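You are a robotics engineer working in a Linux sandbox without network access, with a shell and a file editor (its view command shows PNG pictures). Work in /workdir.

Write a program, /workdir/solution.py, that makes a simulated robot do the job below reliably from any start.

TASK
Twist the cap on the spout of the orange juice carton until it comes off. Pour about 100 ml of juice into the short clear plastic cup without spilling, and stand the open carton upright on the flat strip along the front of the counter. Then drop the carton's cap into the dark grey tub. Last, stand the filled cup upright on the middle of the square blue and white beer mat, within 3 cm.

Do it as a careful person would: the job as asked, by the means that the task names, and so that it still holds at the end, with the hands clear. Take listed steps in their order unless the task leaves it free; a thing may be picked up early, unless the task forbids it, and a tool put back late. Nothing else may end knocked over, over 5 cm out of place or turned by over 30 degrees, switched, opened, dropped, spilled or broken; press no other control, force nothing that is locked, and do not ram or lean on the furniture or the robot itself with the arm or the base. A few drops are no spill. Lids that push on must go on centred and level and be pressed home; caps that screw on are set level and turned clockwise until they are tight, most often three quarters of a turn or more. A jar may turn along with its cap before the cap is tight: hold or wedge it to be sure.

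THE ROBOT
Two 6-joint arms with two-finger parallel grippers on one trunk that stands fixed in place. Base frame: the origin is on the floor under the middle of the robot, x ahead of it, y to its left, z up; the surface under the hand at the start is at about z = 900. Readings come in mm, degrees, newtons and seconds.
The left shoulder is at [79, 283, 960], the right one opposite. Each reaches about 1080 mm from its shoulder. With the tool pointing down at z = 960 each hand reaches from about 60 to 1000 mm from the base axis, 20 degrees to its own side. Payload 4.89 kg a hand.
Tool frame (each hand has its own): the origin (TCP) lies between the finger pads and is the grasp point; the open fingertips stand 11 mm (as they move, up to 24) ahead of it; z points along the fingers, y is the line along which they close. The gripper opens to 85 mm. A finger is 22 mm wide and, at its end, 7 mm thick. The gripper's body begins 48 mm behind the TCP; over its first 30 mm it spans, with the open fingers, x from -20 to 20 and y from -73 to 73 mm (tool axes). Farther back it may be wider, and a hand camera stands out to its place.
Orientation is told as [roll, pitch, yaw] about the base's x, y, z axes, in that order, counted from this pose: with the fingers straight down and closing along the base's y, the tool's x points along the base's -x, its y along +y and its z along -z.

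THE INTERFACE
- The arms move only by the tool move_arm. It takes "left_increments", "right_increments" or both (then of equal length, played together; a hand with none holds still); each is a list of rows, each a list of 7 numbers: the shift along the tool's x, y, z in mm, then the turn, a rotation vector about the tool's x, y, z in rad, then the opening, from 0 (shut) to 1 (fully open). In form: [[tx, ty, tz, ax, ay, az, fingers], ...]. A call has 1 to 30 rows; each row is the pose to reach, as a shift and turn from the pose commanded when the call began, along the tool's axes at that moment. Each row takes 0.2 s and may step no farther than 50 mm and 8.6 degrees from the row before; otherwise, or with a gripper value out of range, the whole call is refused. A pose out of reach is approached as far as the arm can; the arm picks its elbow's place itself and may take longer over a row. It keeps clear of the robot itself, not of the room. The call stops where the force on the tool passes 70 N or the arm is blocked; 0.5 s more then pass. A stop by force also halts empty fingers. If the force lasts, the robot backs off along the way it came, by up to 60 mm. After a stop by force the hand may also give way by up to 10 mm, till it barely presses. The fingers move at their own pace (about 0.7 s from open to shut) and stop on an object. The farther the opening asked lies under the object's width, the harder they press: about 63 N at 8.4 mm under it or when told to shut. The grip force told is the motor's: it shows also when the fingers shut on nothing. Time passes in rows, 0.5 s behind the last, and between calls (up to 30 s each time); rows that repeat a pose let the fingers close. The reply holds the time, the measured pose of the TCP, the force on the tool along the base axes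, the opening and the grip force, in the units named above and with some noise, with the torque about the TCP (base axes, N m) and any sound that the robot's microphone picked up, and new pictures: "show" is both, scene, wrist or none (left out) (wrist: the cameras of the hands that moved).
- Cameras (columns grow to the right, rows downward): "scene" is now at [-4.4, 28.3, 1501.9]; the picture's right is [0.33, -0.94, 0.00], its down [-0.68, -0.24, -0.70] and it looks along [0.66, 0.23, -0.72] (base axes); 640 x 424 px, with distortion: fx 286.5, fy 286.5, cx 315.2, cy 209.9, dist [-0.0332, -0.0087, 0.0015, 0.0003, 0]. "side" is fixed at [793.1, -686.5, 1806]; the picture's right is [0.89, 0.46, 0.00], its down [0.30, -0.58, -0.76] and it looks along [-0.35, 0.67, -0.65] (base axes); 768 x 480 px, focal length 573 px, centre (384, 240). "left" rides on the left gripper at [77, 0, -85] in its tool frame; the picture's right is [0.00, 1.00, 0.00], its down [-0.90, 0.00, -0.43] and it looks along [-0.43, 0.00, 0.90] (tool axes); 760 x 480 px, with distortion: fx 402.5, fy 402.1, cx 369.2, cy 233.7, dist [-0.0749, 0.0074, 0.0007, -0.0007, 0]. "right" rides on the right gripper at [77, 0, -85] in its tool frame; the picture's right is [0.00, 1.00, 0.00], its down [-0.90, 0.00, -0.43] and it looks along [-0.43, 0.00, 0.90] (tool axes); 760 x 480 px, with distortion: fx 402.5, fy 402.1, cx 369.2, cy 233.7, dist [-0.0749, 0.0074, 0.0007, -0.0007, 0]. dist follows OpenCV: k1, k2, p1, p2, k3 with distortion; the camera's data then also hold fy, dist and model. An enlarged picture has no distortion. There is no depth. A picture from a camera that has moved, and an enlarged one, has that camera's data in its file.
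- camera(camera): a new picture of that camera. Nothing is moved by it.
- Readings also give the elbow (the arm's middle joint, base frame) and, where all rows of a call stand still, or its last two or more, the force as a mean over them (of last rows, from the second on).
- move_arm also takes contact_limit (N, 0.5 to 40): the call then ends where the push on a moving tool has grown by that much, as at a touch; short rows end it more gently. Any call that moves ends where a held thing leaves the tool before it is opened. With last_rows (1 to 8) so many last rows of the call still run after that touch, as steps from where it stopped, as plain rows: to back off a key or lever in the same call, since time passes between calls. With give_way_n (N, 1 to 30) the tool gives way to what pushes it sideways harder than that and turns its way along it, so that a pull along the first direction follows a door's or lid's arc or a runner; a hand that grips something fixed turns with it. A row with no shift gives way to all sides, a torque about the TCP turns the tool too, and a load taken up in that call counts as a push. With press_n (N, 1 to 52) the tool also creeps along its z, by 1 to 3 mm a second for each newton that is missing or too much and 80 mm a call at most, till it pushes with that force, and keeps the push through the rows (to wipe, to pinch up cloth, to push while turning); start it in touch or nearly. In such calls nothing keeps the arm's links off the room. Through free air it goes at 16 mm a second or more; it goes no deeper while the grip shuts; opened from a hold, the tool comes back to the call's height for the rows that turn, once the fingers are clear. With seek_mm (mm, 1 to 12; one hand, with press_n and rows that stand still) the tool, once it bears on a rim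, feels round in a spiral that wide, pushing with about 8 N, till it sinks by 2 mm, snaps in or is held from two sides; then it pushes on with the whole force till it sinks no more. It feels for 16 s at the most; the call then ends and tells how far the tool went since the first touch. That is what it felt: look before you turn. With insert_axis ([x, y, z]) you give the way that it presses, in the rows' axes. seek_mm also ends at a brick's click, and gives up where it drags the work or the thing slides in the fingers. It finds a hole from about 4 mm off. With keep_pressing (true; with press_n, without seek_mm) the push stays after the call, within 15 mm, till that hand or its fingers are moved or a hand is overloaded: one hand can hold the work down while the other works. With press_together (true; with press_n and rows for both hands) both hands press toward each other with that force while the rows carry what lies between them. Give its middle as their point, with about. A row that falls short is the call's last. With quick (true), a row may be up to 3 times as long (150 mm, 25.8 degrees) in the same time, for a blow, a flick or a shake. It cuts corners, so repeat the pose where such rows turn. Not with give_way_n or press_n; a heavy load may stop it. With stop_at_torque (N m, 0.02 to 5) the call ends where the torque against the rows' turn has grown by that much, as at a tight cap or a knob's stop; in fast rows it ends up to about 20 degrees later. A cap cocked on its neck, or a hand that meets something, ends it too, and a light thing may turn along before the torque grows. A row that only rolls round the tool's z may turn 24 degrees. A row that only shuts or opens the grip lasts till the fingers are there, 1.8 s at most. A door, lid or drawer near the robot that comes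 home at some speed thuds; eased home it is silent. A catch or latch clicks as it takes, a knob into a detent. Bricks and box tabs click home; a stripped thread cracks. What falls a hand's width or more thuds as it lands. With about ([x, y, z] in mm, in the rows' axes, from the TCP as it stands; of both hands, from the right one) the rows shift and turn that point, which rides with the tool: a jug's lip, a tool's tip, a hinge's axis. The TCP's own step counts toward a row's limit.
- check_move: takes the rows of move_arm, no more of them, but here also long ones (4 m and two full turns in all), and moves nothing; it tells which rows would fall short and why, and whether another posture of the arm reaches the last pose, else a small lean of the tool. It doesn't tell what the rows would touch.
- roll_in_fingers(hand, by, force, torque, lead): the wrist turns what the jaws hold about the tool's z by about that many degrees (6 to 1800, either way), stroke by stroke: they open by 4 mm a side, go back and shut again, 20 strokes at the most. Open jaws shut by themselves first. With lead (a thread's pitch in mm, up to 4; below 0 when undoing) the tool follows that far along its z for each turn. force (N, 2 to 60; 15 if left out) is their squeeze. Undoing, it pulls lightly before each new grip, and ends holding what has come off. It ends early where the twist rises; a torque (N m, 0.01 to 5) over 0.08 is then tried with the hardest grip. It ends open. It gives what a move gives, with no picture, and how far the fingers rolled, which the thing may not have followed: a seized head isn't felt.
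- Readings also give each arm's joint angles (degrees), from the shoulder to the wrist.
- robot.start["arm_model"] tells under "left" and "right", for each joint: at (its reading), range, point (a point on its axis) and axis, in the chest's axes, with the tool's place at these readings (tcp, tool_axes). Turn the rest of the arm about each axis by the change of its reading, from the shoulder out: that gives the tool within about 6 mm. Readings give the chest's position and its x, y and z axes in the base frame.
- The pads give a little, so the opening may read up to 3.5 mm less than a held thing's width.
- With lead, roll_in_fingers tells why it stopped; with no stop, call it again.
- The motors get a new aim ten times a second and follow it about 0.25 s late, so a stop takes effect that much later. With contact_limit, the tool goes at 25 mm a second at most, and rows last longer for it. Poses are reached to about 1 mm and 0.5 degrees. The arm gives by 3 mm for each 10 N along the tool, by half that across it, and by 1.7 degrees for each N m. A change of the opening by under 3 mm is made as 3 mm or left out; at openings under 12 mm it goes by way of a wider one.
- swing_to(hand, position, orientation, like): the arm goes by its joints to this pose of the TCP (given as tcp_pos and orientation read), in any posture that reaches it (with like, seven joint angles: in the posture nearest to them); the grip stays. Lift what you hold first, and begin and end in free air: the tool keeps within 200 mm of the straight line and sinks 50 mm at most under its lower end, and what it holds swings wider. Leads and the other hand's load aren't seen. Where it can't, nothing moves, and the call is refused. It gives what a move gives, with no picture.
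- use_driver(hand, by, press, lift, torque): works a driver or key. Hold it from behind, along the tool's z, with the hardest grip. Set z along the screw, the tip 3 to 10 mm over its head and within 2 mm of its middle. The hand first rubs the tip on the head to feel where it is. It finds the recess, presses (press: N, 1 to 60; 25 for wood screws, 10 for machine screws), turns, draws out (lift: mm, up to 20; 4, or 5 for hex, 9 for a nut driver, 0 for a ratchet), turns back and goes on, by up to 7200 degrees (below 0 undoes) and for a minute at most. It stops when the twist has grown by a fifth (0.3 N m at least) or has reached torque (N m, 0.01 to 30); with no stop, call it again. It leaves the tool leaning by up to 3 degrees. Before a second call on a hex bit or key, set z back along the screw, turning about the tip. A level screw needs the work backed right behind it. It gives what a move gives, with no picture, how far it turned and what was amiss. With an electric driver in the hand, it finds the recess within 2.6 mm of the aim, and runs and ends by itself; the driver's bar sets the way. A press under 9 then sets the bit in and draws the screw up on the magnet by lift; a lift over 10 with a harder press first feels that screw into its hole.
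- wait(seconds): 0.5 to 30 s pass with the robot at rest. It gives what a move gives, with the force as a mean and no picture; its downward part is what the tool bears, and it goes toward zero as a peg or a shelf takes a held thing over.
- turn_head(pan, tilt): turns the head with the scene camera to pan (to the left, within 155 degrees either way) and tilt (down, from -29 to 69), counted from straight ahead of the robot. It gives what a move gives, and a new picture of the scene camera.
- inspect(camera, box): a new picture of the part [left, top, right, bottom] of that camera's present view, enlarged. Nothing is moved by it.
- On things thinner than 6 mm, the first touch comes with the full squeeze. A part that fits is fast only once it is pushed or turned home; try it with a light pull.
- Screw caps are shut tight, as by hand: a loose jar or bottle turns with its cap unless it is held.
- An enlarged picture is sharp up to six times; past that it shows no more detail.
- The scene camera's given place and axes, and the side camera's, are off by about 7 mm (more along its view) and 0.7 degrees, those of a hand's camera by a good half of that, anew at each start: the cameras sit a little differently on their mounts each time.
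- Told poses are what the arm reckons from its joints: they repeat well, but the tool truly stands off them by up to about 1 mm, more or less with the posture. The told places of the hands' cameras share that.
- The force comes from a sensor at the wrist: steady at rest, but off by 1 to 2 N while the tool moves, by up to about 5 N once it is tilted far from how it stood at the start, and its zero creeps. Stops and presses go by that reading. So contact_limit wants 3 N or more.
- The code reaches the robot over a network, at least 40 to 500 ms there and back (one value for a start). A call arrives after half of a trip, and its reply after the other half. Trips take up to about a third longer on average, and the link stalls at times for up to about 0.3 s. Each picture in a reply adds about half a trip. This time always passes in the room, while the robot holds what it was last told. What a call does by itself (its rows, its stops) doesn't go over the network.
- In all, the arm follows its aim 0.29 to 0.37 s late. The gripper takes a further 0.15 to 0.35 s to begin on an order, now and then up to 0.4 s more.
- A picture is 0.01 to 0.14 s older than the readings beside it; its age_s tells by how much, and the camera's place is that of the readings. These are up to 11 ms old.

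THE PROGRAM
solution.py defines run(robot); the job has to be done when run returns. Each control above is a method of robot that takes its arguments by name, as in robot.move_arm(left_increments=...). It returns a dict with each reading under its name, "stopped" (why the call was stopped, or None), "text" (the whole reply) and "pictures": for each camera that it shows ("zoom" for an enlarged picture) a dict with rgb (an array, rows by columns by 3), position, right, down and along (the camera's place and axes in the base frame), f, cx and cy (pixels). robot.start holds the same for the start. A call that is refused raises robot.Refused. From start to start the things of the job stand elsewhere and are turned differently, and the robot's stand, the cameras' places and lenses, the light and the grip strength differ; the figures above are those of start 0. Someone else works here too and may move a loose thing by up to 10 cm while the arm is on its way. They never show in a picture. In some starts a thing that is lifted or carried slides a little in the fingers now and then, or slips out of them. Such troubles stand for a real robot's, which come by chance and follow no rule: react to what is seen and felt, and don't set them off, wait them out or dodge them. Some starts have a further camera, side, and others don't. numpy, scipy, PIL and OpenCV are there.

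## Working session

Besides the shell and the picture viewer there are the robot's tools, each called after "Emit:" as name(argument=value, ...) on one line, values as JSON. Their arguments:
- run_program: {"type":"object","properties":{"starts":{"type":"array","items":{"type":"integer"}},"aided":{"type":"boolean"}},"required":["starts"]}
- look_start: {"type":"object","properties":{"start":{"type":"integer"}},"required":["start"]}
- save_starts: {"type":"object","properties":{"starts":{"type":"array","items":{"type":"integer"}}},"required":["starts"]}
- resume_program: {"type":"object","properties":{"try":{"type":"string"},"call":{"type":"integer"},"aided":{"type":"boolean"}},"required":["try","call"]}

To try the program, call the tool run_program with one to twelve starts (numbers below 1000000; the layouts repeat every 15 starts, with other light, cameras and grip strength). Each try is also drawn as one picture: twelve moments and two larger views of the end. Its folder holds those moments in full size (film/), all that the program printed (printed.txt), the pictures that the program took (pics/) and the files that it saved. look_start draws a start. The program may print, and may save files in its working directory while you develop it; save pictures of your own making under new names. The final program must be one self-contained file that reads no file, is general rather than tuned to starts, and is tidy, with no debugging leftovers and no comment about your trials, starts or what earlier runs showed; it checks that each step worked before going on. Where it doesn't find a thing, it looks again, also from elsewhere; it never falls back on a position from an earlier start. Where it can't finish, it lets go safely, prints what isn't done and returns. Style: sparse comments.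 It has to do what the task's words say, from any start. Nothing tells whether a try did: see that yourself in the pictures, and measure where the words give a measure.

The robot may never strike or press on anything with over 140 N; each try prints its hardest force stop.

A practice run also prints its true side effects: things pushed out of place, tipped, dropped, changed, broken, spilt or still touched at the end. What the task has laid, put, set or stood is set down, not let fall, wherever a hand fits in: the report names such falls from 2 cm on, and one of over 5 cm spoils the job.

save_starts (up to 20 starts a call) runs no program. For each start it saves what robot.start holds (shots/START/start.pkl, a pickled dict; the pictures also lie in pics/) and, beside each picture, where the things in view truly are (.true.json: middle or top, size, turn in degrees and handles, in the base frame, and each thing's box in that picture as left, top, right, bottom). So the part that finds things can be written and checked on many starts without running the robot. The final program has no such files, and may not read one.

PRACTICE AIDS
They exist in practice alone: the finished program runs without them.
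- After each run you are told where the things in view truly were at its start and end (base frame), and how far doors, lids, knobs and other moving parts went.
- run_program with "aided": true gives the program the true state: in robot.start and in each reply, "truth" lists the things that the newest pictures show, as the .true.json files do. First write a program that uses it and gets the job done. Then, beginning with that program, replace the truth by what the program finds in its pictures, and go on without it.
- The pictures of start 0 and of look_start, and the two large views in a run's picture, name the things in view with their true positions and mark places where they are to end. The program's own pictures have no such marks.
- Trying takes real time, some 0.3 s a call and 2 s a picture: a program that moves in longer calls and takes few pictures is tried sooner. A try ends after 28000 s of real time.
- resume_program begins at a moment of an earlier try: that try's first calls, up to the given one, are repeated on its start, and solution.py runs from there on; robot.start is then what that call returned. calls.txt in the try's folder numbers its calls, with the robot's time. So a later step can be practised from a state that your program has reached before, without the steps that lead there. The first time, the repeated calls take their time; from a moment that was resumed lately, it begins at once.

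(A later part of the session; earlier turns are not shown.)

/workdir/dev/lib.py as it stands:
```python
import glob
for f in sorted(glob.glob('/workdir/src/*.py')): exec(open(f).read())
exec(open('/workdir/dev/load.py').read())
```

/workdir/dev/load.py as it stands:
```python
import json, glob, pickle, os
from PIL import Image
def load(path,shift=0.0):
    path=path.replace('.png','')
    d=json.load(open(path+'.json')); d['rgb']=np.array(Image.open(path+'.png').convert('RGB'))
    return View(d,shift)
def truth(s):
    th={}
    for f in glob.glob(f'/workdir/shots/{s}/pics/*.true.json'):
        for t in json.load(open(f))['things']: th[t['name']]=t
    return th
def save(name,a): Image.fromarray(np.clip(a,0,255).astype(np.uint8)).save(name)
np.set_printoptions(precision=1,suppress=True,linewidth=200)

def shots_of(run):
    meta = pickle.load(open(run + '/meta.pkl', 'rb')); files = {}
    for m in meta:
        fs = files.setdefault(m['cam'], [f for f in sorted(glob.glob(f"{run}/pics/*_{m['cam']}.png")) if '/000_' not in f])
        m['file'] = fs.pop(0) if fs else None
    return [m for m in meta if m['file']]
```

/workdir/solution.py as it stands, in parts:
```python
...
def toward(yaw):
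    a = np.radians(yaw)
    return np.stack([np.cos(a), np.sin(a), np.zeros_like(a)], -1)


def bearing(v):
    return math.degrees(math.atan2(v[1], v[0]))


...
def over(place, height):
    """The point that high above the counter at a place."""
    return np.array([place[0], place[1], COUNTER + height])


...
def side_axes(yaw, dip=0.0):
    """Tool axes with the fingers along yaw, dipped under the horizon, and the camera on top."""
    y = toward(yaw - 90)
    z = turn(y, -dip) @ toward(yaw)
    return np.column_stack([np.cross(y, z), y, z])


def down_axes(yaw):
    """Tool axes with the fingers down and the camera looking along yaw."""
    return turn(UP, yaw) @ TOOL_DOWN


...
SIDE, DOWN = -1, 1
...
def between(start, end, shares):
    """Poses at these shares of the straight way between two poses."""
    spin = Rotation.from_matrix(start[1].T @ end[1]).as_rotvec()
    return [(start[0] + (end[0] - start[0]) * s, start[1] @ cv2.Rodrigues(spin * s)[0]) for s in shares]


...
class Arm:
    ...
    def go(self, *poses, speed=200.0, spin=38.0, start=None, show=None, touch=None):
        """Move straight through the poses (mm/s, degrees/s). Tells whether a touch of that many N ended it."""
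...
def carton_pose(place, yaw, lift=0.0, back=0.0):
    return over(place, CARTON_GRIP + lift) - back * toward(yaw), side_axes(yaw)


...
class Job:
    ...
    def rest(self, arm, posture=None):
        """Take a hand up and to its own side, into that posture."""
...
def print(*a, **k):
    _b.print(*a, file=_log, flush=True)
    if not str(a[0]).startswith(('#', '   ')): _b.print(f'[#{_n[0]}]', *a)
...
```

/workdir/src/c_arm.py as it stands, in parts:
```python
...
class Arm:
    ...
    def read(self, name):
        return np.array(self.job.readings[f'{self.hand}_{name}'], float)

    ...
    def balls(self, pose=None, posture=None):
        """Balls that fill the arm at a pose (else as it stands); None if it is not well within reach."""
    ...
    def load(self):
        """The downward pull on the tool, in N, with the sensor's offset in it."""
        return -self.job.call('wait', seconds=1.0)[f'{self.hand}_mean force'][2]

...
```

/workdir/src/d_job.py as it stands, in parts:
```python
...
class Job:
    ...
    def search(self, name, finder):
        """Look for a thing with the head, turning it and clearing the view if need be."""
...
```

```bash
cd /workdir && cat > lg.sh <<'E'
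#!/bin/bash
# lg.sh run from to
awk -v a=$2 -v b=$3 '/^#/{n=substr($1,2)+0} n>=a&&n<=b' /workdir/runs/$1/log.txt | grep -vE "map_ground|${4:-T lid}" | sed 's/array//g; s/np.float64//g; s/<attempt//; s/move_arm //; s/ (0\..s)//; s/stopped in row//; s/the force on the tool changed.*/touch/' | cut -c1-170
E
chmod +x lg.sh; ./lg.sh 016_start2 6 30 'T lid|update|find_tub|find_mat'; echo ...; ./lg.sh 016_start2 106 124 'T lid|update|find_tub|find_mat'
```

```text
#6 16.6 camera scene<look_round<survey
      = find_carton (([ 381.2,  107.8, 1122.5]), (83.25))
#7 22.7 travel<take_carton<ready_carton r [369.5, 17.4, 1203.2] F[6.4, -1.1, 3.0] g85.1/0.2
      = find_carton (([ 387.2,  113.5, 1122.5]), (82.875))
#8 25.0 take_carton<ready_carton r [376.9, 34.3, 1025.9] F[6.5, -2.2, 5.0] g85.1/0.0
      = find_carton (([ 381. ,  108. , 1122.5]), (83.25))
#9 29.2 take_carton<ready_carton r [387.8, 114.1, 1024.4] F[6.9, -2.3, 4.3] g85.1/0.1
#10 31.1 fingers<close_on_carton<take_carton r [387.8, 114.1, 1024.4] F[6.77, -2.27, 4.45] g71.1/0.1
#11 32.8 wait load<close_on_carton<take_carton r [387.8, 114.1, 1024.4] F[6.79, -2.19, 4.46] g71.1/0.0
#12 35.6 fingers<grip<close_on_carton r [387.6, 113.9, 1024.6] F[6.94, -2.91, 4.82] g66.1/36.4
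      T juice carton [388.0, 111.0, 1017.0] 174.0 0
#13 35.6 camera view<close_on_carton<take_carton
#14 37.3 ready_carton r [388.2, 113.7, 1036.6] F[6.8, -1.3, -4.1] g66.1/36.3
      T juice carton [388.0, 111.0, 1029.0] 174.0 0
#15 39.0 wait load<ready_carton r [388.1, 113.7, 1036.1] F[6.36, -1.59, -3.73] g66.1/36.4
      T juice carton [388.0, 111.0, 1028.0] 174.0 0
#16 39.0 camera scene<look_round<ready_carton
      = route [(([388., 114.]), 83), (([425., -48.]), 62), (([ 326., -225.]), 36)]
#17 43.8 carry_carton<ready_carton r [405.9, 33.4, 1037.0] F[6.1, -0.9, -3.4] g66.1/36.2
      T juice carton [406.0, 31.0, 1029.0] 163.0 0
#18 46.4 carry_carton<ready_carton r [424.2, -48.0, 1036.5] F[6.1, -0.1, -3.0] g66.1/35.8
      T juice carton [423.0, -50.0, 1028.0] 153.0 0
#19 49.2 carry_carton<ready_carton r [374.8, -136.0, 1036.9] F[6.5, 0.2, -3.0] g66.1/36.1
      T juice carton [374.0, -138.0, 1029.0] 139.0 0
#20 51.0 carry_carton<ready_carton r [366.1, -152.7, 1037.3] F[6.3, 0.1, -3.3] g66.1/35.8
      T juice carton [365.0, -155.0, 1029.0] 138.0 0
Trying to take hold of the carton: the right arm fell short (None).
#21 51.0 camera scene<look_round<ready_carton
      = route [(([ 375., -136.]), 47), (([385., -56.]), 50), (([396.,  25.]), 53)]
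#22 56.2 carry_carton<ready_carton r [384.5, -56.9, 1036.7] F[5.3, -0.7, -3.1] g66.1/35.9
      T juice carton [383.0, -59.0, 1029.0] 140.0 0
#23 58.8 carry_carton<ready_carton r [395.6, 25.4, 1037.1] F[5.7, -0.7, -3.5] g66.1/35.9
      T juice carton [395.0, 23.0, 1029.0] 144.0 0
#24 60.0 carry_carton<ready_carton r [395.8, 24.5, 1036.6] F[6.2, -0.9, -3.2] g66.1/35.8
      T juice carton [395.0, 22.0, 1029.0] 144.0 0
#25 62.7 lower_carton<regrip_carton<ready_carton r [396.1, 23.8, 1024.7] F[6.4, -0.5, 0.0] g66.1/35.4 STOP  10 (right hand): touch
      T juice carton [395.0, 22.0, 1017.0] 144.0 0
#26 64.6 fingers<release<lower_carton r [396.1, 24.8, 1024.5] F[5.87, -0.75, 4.11] g75.6/0.0
      T juice carton [395.0, 22.0, 1016.0] 144.0 0
#27 65.6 regrip_carton<ready_carton r [396.2, 24.9, 1025.8] F[6.2, -0.5, 4.9] g75.6/0.1
#28 67.5 fingers<close_on_carton<regrip_carton r [396.2, 24.9, 1025.8] F[6.11, -0.51, 4.77] g71.7/0.1
#29 69.2 wait load<close_on_carton<regrip_carton r [396.2, 24.9, 1025.8] F[6.04, -0.54, 4.73] g71.7/0.1
#30 71.7 fingers<grip<close_on_carton r [396.4, 24.2, 1025.6] F[7.04, -1.74, 6.47] g66.1/36.0
      T juice carton [395.0, 22.0, 1017.0] 144.0 0
...
#106 220.2 tilt_carton<pour r [679.4, -246.3, 1038.7] F[5.0, 0.7, -1.5] g66.1/34.3
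      T juice carton [677.0, -248.0, 1030.0] 117.0 1
Poured about 101 ml.
#107 220.2 camera scene<look_round<put_carton_back
      = route [(([ 679., -246.]), 26), (([ 95., 296.]), 70), (([366., 375.]), 59)]
#108 225.3 carry_carton<put_carton_back r [595.7, -168.2, 1038.5] F[5.4, -0.2, -1.4] g65.5/34.6
      T juice carton [594.0, -170.0, 1030.0] 123.0 1
      T plastic cup [602.0, -94.0, 939.0] -173.0 4
#109 228.3 carry_carton<put_carton_back r [512.5, -91.4, 1039.4] F[6.0, -0.7, -1.6] g65.5/35.4
      T juice carton [511.0, -93.0, 1030.0] 130.0 1
      T plastic cup [598.0, -44.0, 912.0] 179.0 82
#110 231.3 carry_carton<put_carton_back r [429.9, -14.0, 1038.2] F[5.9, -0.7, -1.3] g65.5/35.4
      T juice carton [429.0, -16.0, 1029.0] 136.0 1
#111 234.3 carry_carton<put_carton_back r [344.3, 64.0, 1039.1] F[6.6, -0.5, -2.1] g65.5/35.1
      T juice carton [343.0, 62.0, 1030.0] 142.0 1
#112 237.3 carry_carton<put_carton_back r [261.9, 141.6, 1038.6] F[6.4, -1.2, -1.9] g65.5/34.7
      T juice carton [261.0, 140.0, 1029.0] 148.0 1
#113 239.9 carry_carton<put_carton_back r [193.5, 204.7, 1037.5] F[6.5, -1.7, -1.7] g65.5/34.8
      T juice carton [193.0, 202.0, 1028.0] 154.0 1
Trying to stand the carton on the strip: the right arm fell short (None).
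#114 239.9 camera scene<look_round<put_carton_back
      T juice carton [193.0, 203.0, 1029.0] 154.0 1
Trying to stand the carton on the strip: there is no room for the carton on the strip.
Trying to stand the carton on the strip: there is no room for the carton on the strip.
Trying to stand the carton on the strip: there is no room for the carton on the strip.
Trying to stand the carton on the strip: there is no room for the carton on the strip.
#115 247.6 let_go l [629.4, 353.3, 936.2] F[0.1, 0.1, 0.4] g27.2/35.9
      T juice carton [193.0, 202.0, 1029.0] 154.0 1
Trying to free the left hand: the left arm fell short (None).
#116 248.6 let_go l [629.5, 353.3, 936.3] F[0.2, -0.1, 0.4] g27.2/36.0
      T juice carton [193.0, 203.0, 1029.0] 154.0 1
Trying to free the left hand: the left arm fell short (None).
#117 249.7 let_go l [629.5, 353.3, 936.3] F[0.0, -0.1, 0.5] g27.2/36.0
Trying to free the left hand: the left arm fell short (None).
#118 250.7 let_go l [629.5, 353.3, 936.3] F[0.2, 0.4, 0.4] g27.2/35.7
Trying to free the left hand: the left arm fell short (None).
#119 251.8 let_go l [629.5, 353.3, 936.3] F[0.0, 0.0, 0.3] g27.2/35.2
Trying to free the left hand: the left arm fell short (None).
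      = route [(([262., 141.]), 63), (([320.,  74.]), 58), (([396.,  25.]), 53)]
#120 255.8 carry_carton<flat_ground<let_go r [319.8, 75.2, 1036.4] F[5.8, -0.1, -2.1] g65.5/35.4
      T juice carton [319.0, 73.0, 1027.0] 149.0 1
#121 258.5 carry_carton<flat_ground<let_go r [396.4, 25.0, 1036.8] F[5.4, -0.3, -1.7] g65.5/34.6
      T juice carton [395.0, 23.0, 1027.0] 144.0 1
#122 259.7 carry_carton<flat_ground<let_go r [396.4, 25.0, 1037.4] F[5.4, -0.2, -1.6] g65.5/35.4
      T juice carton [395.0, 23.0, 1028.0] 143.0 1
#123 261.4 let_go r [396.7, 25.4, 1026.1] F[6.7, -0.3, -0.2] g65.5/34.8 STOP  2 (right hand): touch
      T juice carton [395.0, 23.0, 1017.0] 143.0 1
#124 263.2 fingers<release<back_off r [396.6, 25.2, 1026.0] F[6.08, -0.66, 3.77] g85.1/0.0
      T juice carton [396.0, 25.0, 1016.0] 143.0 0
```

View /workdir/runs/016_start2/film.png

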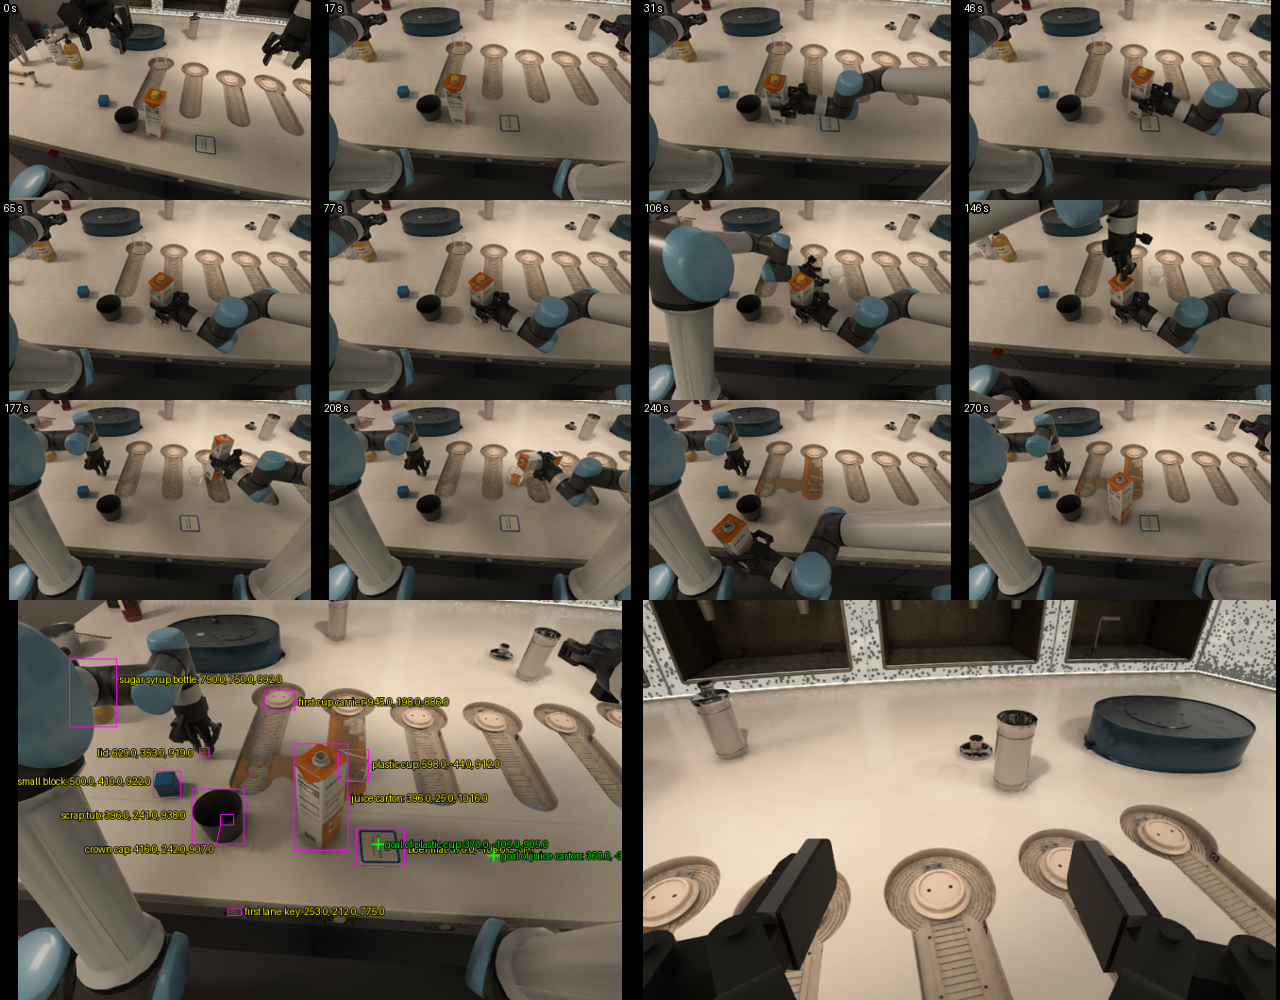

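```bash
cd /workdir && ./lg.sh 016_start5 7 7; ./lg.sh 016_start6 50 50; grep -B4 "fell short" runs/015_start3/printed.txt | grep "^#" | cut -c1-120;  grep route runs/015_start3/printed.txt | tail -5 | sed 's/array//g'; cat > dev/reach.py <<'E'

import pickle
def run(robot):
    job = Job(robot); job.front = (np.array([240,0,900.]), np.array([1.,0,0]))
    job.carton = over((463,182),0)
    for arm in (job.left, job.right): job.rest(arm, SIDE)
    out = []
    def test(arm, poses, tag):
        o, a = arm.pose
        rows = [[*map(float, a.T @ (p - o)), *map(float, Rotation.from_matrix(a.T @ b).as_rotvec()), 1.0] for p, b in poses]
        try: r = robot.check_move(**{arm.hand + '_increments': rows})
        except robot.Refused as e: r = {'text': 'REF ' + str(e)}
        out.append((arm.hand, tag, poses, r))
    for arm, at in ((job.right, carton_pose), (job.right, cup_pose), (job.left, cup_pose)):
        for b in (-40, -20, 0, 20, 35, 50, 65):
            b *= -arm.outward
            for dl in (-60, -45, -30, -15, 0, 15, 30, 45, 60):
                test(arm, [at(arm.base + d * toward(b), b + dl, 5) for d in np.arange(700, 240, -20.)], (at.__name__, b, dl))
    job.rest(job.left, DOWN)
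    arm = job.left
    for b in (40, 20, 0, -20, -30, -40, -50, -60, -70):
        for h in (30, 280):
            test(arm, [(over(arm.base + d * toward(b), h), down_axes(b)) for d in np.arange(700, 140, -20.)], (f'down{h}', b, 0))
    pickle.dump((out, job.readings), open('reach.pkl', 'wb'))
    print(out[22][3]); print(out[58][3]['text'])
E
cat src/*.py dev/reach.py > solution.py
```

```text
#7 24.5 travel<take_carton<ready_carton r [359.2, 147.3, 1250.6] F[-3.7, 1.0, -5.2] g85.2/0.1
Trying to take hold of the carton: the right arm fell short (None).
#50 120.8 travel<twist_cap<unscrew l [448.0, -183.6, 1266.3] F[-0.1, 0.2, -0.2] g49.9/0.1
      T juice carton [446.0, -223.0, 1017.0] -13.0 0
Trying to twist off the cap: the left arm fell short (None).
#114 242.8 move_arm fingers<release<back_off r [416.1, 354.8, 1051.0] F[0.25, 1.55, 5.94] g84.8/0.1
#115 244.7 move_arm back_off<rest<put_carton_back r [388.7, 295.5, 1061.5] F[0.5, 1.6, 5.6] g84.8/0.0
#116 246.7 move_arm travel<rest<put_carton_back r [389.3, 296.4, 1227.0] F[0.8, 0.9, 5.8] g84.8/0.0
#133 284.5 move_arm fingers<release<back_off r [413.2, 349.3, 1025.3] F[0.44, 1.7, 7.14] g85.3/0.1
#134 286.4 move_arm back_off<rest<put_carton_back r [386.1, 289.9, 1034.8] F[0.2, 2.6, 6.9] g85.3/0.0
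#135 288.5 move_arm travel<rest<put_carton_back r [386.1, 289.4, 1228.3] F[0.1, 2.2, 6.9] g85.3/0.0
#152 326.1 move_arm fingers<release<back_off r [413.7, 349.8, 1025.4] F[-0.3, 1.98, 7.23] g85.3/0.1
#153 328.0 move_arm back_off<rest<put_carton_back r [386.7, 291.2, 1035.7] F[0.1, 3.1, 6.8] g85.3/0.0
#154 330.1 move_arm travel<rest<put_carton_back r [386.5, 291.4, 1228.3] F[0.5, 2.1, 6.9] g85.3/0.1
#171 369.2 move_arm fingers<release<back_off r [414.8, 353.5, 1041.7] F[0.79, 2.32, 8.04] g85.3/0.0
#172 371.1 move_arm back_off<rest<put_carton_back r [387.8, 293.9, 1051.8] F[0.1, 2.8, 7.4] g85.3/0.0
#173 373.2 move_arm travel<rest<put_carton_back r [386.6, 293.7, 1228.2] F[0.4, 1.9, 6.6] g85.3/0.0
      = route [(([620., 116.]), 52), (([381., -43.]), 58), (([414., 350.]), 65)] (0.1s)
      = route [(([412., 351.]), 66), (([412., 349.]), 66), (([414., 350.]), 65)] (0.1s)
      = route [(([414., 350.]), 66), (([414., 350.]), 66), (([414., 350.]), 65)] (0.1s)
      = route [(([412., 350.]), 67), (([412., 349.]), 66), (([414., 350.]), 65)] (0.1s)
      = route [(([423., 374.]), 66), (([391., 240.]), 28), (([ 414., -600.]), -67)] (0.3s)
```

Emit:
run_program(starts=[5], aided=true)

```text
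start 5: the program ran to its end; ended at 84 s after 212 calls; force stops 0; side effects: none; picture: runs/017_start5/film.png
truly, at the start (base frame, mm): juice carton middle [463.0, 182.0, 1016.0], turned 97.0 degrees; plastic cup middle [944.0, 248.0, 933.0], turned -90.0 degrees; counter front strip top [360.0, -300.0, 900.0], turned -90.0 degrees; lid middle [463.0, 182.0, 1131.0], turned 97.0 degrees; scrap tub middle [366.0, 571.0, 938.0], turned 116.0 degrees; beer mat middle [400.0, -84.0, 901.0], turned 36.0 degrees
truly, at the end (base frame, mm): juice carton middle [463.0, 182.0, 1016.0], turned 97.0 degrees; plastic cup middle [944.0, 248.0, 933.0], turned -90.0 degrees; counter front strip top [360.0, -300.0, 900.0], turned -90.0 degrees; lid middle [463.0, 182.0, 1131.0], turned 97.0 degrees; scrap tub middle [366.0, 571.0, 938.0], turned 116.0 degrees; beer mat middle [400.0, -84.0, 901.0], turned 36.0 degrees; small block middle [596.0, 460.0, 922.0], turned -76.0 degrees; crown cap middle [386.0, 570.0, 907.0], turned 116.0 degrees; crown cap middle [355.0, 554.0, 907.0], turned 116.0 degrees; crown cap middle [357.0, 589.0, 907.0], turned 116.0 degrees
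truly, parts that move: sugar syrup pump slides from 0 (shut) to 13 (open) mm: -0 at the start, -0 to -0 on the way, -0 at the end
{'stopped': None, 'text': "right hand would fall short: row 16, 17, 18, 19, 20, 21, 22, 23 (row 16: the arm would meet the robot's body; short by 20.0 mm and 0.0 degrees; no clear posture reaches the last pose from here)", 'right hand would fall short': "row 16, 17, 18, 19, 20, 21, 22, 23 (row 16: the arm would meet the robot's body; short by 20.0 mm and 0.0 degrees; no clear posture reaches the last pose from here)", 'truth': [{'name': 'juice carton', 'centre': [463.0, 182.0, 1016.0], 'size': [69.0, 69.0, 233.0], 'yaw': 97.0, 'tilt': 0, 'foot_top_z': [900.0, 1133.0]}, {'name': 'plastic cup', 'centre': [944.0, 248.0, 933.0], 'size': [82.0, 80.0, 75.0], 'yaw': -90.0, 'tilt': 0, 'foot_top_z': [895.0, 970.0]}, {'name': 'counter front strip', 'top': [360.0, -300.0, 900.0], 'size': [1900.0, 240.0], 'yaw': -90.0}, {'name': 'lid', 'centre': [463.0, 182.0, 1131.0], 'size': [27.0, 27.0, 11.0], 'yaw': 97.0, 'tilt': 0, 'foot_top_z': [1125.0, 1136.0]}, {'name': 'scrap tub', 'centre': [366.0, 571.0, 938.0], 'size': [104.0, 101.0, 75.0], 'yaw': 116.0, 'tilt': 0, 'foot_top_z': [900.0, 975.0]}, {'name': 'beer mat', 'centre': [400.0, -84.0, 901.0], 'size': [94.0, 94.0, 2.0], 'yaw': 36.0, 'tilt': 0, 'foot_top_z': [900.0, 902.0]}, {'name': 'small block', 'centre': [596.0, 460.0, 922.0], 'size': [45.0, 45.0, 45.0], 'yaw': -76.0, 'tilt': 0, 'foot_top_z': [900.0, 945.0]}, {'name': 'sugar syrup pump', 'centre': [772.0, 800.0, 1115.0], 'handles': [[790.0, 800.0, 1126.0]], 'moves': 'slides', 'axis': [0.0, 0.0, -1.0], 'now': -0.0, 'shut_open': [0.0, 13.0]}, {'name': 'crown cap', 'centre': [386.0, 570.0, 907.0], 'size': [31.0, 31.0, 6.0], 'yaw': 116.0, 'tilt': 0, 'foot_top_z':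 [904.0, 910.0]}, {'name': 'crown cap', 'centre': [355.0, 554.0, 907.0], 'size': [31.0, 31.0, 6.0], 'yaw': 116.0, 'tilt': 0, 'foot_top_z': [904.0, 910.0]}, {'name': 'crown cap', 'centre': [357.0, 589.0, 907.0], 'size': [31.0, 31.0, 6.0], 'yaw': 116.0, 'tilt': 0, 'foot_top_z': [904.0, 910.0]}], 'pictures': {}}
right hand would fall short: row 16, 17, 18, 19, 20, 21, 22, 23 (row 16: the arm would meet the robot's body; short by 21.0 mm and 0.0 degrees; no clear posture reaches the last pose from here)
```

```bash
cd /workdir && cat > /tmp/t.py <<'E'
exec(open('/workdir/dev/lib.py').read())
import re
out, R = pickle.load(open('runs/017_start5/reach.pkl','rb'))
class Rb: start = pickle.load(open('shots/5/start.pkl','rb'))
job = Job(Rb); a=job.right
print(a.base, a.offsets, a.upper, a.fore, a.knuckle, a.tool)
tab = {}
for hand, tag, poses, r in out:
    t = r['text']; arm = getattr(job, hand)
    m = re.search(r'short: row ([\d, ]+) \(row \d+: (.*?);', t)
    bad = [int(x) for x in m.group(1).split(',')] if m else []
    post = DOWN if 'down' in tag[0] else SIDE
    mine = next((i for i,p in enumerate(poses) if arm.balls(p, post) is None), 23)
    why = {"the arm would meet the robot's body":'B'}.get(m.group(2), m.group(2)[-8:]) if m else t[:3]
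    tab.setdefault((hand,tag[0]),{}).setdefault(tag[1],[]).append(f"{740-20*bad[0] if bad else 0}{why}/{720-20*mine}")
for k,v in tab.items():
    print(k)
    for b,row in v.items(): print('  ',b,' '.join(f'{x:>11}' for x in row))
print({re.sub(r'[\d.,]+','',r['text'].split('(')[-1].split(';')[0]) for *_,r in out})
E
python3 /tmp/t.py
```

```text
[  59.8 -420.   960.1] [  0.  138.  138.    7.    7.  134.1 134.1] 425.0335966883198 391.96623380079143 99.99540404023575 242.09235999999999
('right', 'carton_pose')
   -40 300houlder)/460    0eve/360    360B/440    420B/480    420B/500    400B/480    340B/540    320B/720 720 posture/720
   -20 300houlder)/460    0eve/360    360B/440    420B/480    420B/500    400B/480    340B/540    320B/720 720 posture/720
   0 300houlder)/460    0eve/360    360B/440    420B/480    420B/500    400B/480    340B/540    320B/720 720 posture/720
   20 300houlder)/460    0eve/360    360B/440    420B/480    420B/500    400B/480    340B/540    320B/720 720 posture/720
   35 300houlder)/460    0eve/360    360B/440    420B/480    420B/500    400B/480    340B/540    320B/720 720 posture/720
   50 300houlder)/460    0eve/360    360B/440    420B/480    420B/500    400B/480    340B/540    320B/720    300B/720
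   65 720ther arm/460    0eve/360    360B/440    420B/480    420B/500    400B/480    340B/540    320B/720 720 posture/720
('right', 'cup_pose')
   -40    0eve/260    0eve/300    340B/400    400B/440    400B/460    400B/420    360B/400    340B/400 580houlder)/720
   -20    0eve/260    0eve/300    340B/400    400B/440    400B/460    400B/420    360B/400    340B/400 580houlder)/720
   0    0eve/260    0eve/300    340B/400    400B/440    400B/460    400B/420    360B/400    340B/400 580houlder)/720
   20    0eve/260    0eve/300    340B/400    400B/440    400B/460    400B/420    360B/400    340B/400 580houlder)/720
   35    0eve/260    0eve/300    340B/400    400B/440    400B/460    400B/420    360B/400    340B/400 580houlder)/720
   50    0eve/260    0eve/300    340B/400    400B/440    400B/460    400B/420    360B/400    340B/400 580houlder)/720
   65 720ther arm/260    0eve/300    340B/400    400B/440    400B/460    400B/420    360B/400    340B/400 580houlder)/720
('left', 'cup_pose')
   40 580houlder)/720    340B/400    360B/400    400B/420    400B/460    400B/440    340B/400    0eve/300    0eve/260
   20 580houlder)/720    340B/400    360B/400    400B/420    400B/460    400B/440    340B/400    0eve/300    0eve/260
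   0 580houlder)/720    340B/400    360B/400    400B/420    400B/460    400B/440    340B/400    0eve/300    0eve/260
   -20 580houlder)/720    340B/400    360B/400    400B/420    400B/460    400B/440    340B/400    0eve/300    0eve/260
   -35 580houlder)/720    340B/400    360B/400    400B/420    400B/460    400B/440    340B/400    0eve/300    0eve/260
   -50 580houlder)/720    340B/400    360B/400    400B/420    400B/460    400B/440    340B/400    0eve/300    0eve/260
   -65 580houlder)/720    340B/400    360B/400    400B/420    400B/460    400B/440    340B/400    0eve/300 720ther arm/260
('left', 'down30')
   40    200B/320
   20    200B/320
   0    200B/320
   -20    200B/320
   -30    200B/320
   -40    200B/320
   -50    200B/320
   -60    200B/320
   -70    200B/320
('left', 'down280')
   40    0eve/320
   20    0eve/320
   0    0eve/320
   -20    0eve/320
   -30    0eve/320
   -40    0eve/320
   -50    0eve/320
   -60    0eve/320
   -70    0eve/320
{'every row is in reach', "row : the arm can't take that pose from this posture", 'row : the arm would meet the other arm', "row : the arm would meet the robot's body", ' is at the shoulder)'}
```

```bash
cd /workdir && cat > dev/reach.py <<'E'

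import pickle
def run(robot):
    job = Job(robot); job.front = (np.array([240,0,900.]), np.array([1.,0,0]))
    job.carton = over((463,182),0)
    for arm in (job.left, job.right): job.rest(arm, SIDE)
    out = []; rng = np.random.default_rng(0); U = rng.uniform
    def test(arm, first, goal, tag):
        o, a = arm.pose
        poses = between(first, goal, np.linspace(0, 1, 30))
        rows = [[*map(float, a.T @ (p - o)), *map(float, Rotation.from_matrix(a.T @ b).as_rotvec()), 1.0] for p, b in poses]
        try: r = robot.check_move(**{arm.hand + '_increments': rows})['text']
        except robot.Refused as e: r = 'REF ' + str(e)
        out.append((arm.hand, tag, poses, r, arm.posture, (job.left if arm is job.right else job.right).balls()))
    def rights(tag):
        for i in range(70):
            yaw, h, dip = U(0, 70), U(125, 350), U(0, 20)
            test(job.right, (over((560, 0), h), side_axes(yaw, dip)), (over((U(200, 420), U(0, 420)), h), side_axes(yaw, dip)), tag)
    rights('rest')
    job.rest(job.left, DOWN)
    job.left.go((over((700, 400), 300), down_axes(0)), (over((700, 400), 100), down_axes(0)))
    rights('park')
    job.rest(job.left)
    for p, yaw in (((447, -224), -13), ((440, -20), 46)):
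        job.right.go(carton_pose(p, yaw, 200), carton_pose(p, yaw))
        for i in range(40):
            h = U(245, 370); g = over((U(250, 500), U(-300, -50)), h); ax = down_axes(bearing(g - job.left.base))
            test(job.left, (over((560, 150), h), ax), (g, ax), 'unscrew')
    pickle.dump(out, open('reach.pkl', 'wb'))
E
cat src/*.py dev/reach.py > solution.py
cat > /tmp/t.py <<'E'
exec(open('/workdir/dev/lib.py').read())
import re
out = pickle.load(open(sorted(glob.glob('runs/*/reach.pkl'))[-1],'rb'))
class Rb: start = pickle.load(open('shots/5/start.pkl','rb'))
job = Job(Rb); res={}; free=[]
for hand, tag, poses, t, post, other in out:
    arm = getattr(job, hand)
    m = re.search(r'short: row ([\d, ]+) \(row \d+: (.*?);', t)
    k = int(m.group(1).split(',')[0])-1 if m else 29
    b = arm.balls(poses[k], post)
    if b is None: continue
    g = np.linalg.norm(b[:, None, :3] - other[:, :3], axis=2) - b[:, 3:] - other[:, 3]
    i,j = np.unravel_index(g.argmin(), g.shape)
    if not m: free.append(round(g.min())); continue
    d = np.hypot(b[:,0],b[:,1])-b[:,3]
    res.setdefault((tag,m.group(2)[-12:]),[]).append(f'{g.min():.0f}({i},{j})' if 'other' in m.group(2) else f'{d.min():.0f}({d.argmin()} z{b[d.argmin(),2]:.0f})')
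for k,v in res.items(): print(k,' '.join(v))
print(sorted(free)[:10])
E
```

```text
(no output)
```

Emit:
run_program(starts=[5], aided=true)

```text
start 5: the program ran to its end; ended at 104 s after 231 calls; force stops 0; side effects: none; picture: runs/018_start5/film.png
truly, at the start (base frame, mm): juice carton middle [463.0, 182.0, 1016.0], turned 97.0 degrees; plastic cup middle [944.0, 248.0, 933.0], turned -90.0 degrees; counter front strip top [360.0, -300.0, 900.0], turned -90.0 degrees; lid middle [463.0, 182.0, 1131.0], turned 97.0 degrees; scrap tub middle [366.0, 571.0, 938.0], turned 116.0 degrees; beer mat middle [400.0, -84.0, 901.0], turned 36.0 degrees
truly, at the end (base frame, mm): juice carton middle [463.0, 182.0, 1016.0], turned 97.0 degrees; plastic cup middle [944.0, 248.0, 933.0], turned -90.0 degrees; counter front strip top [360.0, -300.0, 900.0], turned -90.0 degrees; lid middle [463.0, 182.0, 1131.0], turned 97.0 degrees; scrap tub middle [366.0, 571.0, 938.0], turned 116.0 degrees; beer mat middle [400.0, -84.0, 901.0], turned 36.0 degrees; second lane key middle [253.0, 21.0, 775.0], slid to -0.0 (shut 0.0, open 5.0); small block middle [596.0, 460.0, 922.0], turned -76.0 degrees; third lane key middle [253.0, -214.0, 775.0], slid to -0.0 (shut 0.0, open 5.0); crown cap middle [386.0, 570.0, 907.0], turned 116.0 degrees; crown cap middle [355.0, 554.0, 907.0], turned 116.0 degrees; crown cap middle [357.0, 589.0, 907.0], turned 116.0 degrees; first lane key middle [253.0, 262.0, 775.0], slid to -0.0 (shut 0.0, open 5.0)
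truly, parts that move: sugar syrup pump slides from 0 (shut) to 13 (open) mm: -0 at the start, -0 to -0 on the way, -0 at the end; first cup carrier slides from 0 (shut) to 395 (open) mm: 0 at the start, 0 to 0 on the way, 0 at the end; third lane key slides from 0 (shut) to 5 (open) mm: -0 at the start, -0 to -0 on the way, -0 at the end; second lane key slides from 0 (shut) to 5 (open) mm: -0 at the start, -0 to -0 on the way, -0 at the end; third cup carrier slides from 0 (shut) to 318 (open) mm: 0 at the start, 0 to 0 on the way, 0 at the end; first lane key slides from 0 (shut) to 5 (open) mm: -0 at the start, -0 to -0 on the way, -0 at the end
```

```bash
cd /workdir && python3 /tmp/t.py
```

```text
('rest', 'he other arm') 18(30,2) 19(30,1) 20(22,8) -14(23,3) 36(23,8) 3(30,2) 26(22,8) -13(26,24) 37(22,6) 31(30,1) 25(22,8) -3(22,5) 18(22,5) 3(22,5) 27(22,8) 17(30,1) -23(24,3) 44(23,8) 23(22,8) 13(24,4) 14(24,5) 10(22,5) 14(23,5) 44(22,6) 3(35,5) -5(35,3)
('park', 'he other arm') 20(22,5) 13(22,8) -1(30,2) -3(28,4) 42(22,8) -11(30,3) -7(28,5) 26(30,5) 2(30,4) 34(22,8) 32(22,5) 25(22,5) 35(22,5) -5(30,3) 28(30,5) 19(30,5) 15(30,4) -1(30,4) 32(22,8) -2(30,3) -12(30,4) 37(22,8) -2(30,4) 22(22,5) 7(30,4) 39(22,6) 30(22,8) -14(22,4)
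('unscrew', 'he other arm') 11(26,17) -17(26,20) 7(26,20) 3(26,22) 3(26,22) -2(26,20) -17(26,20)
[-1, 6, 7, 10, 10, 12, 13, 16, 16, 17]
```

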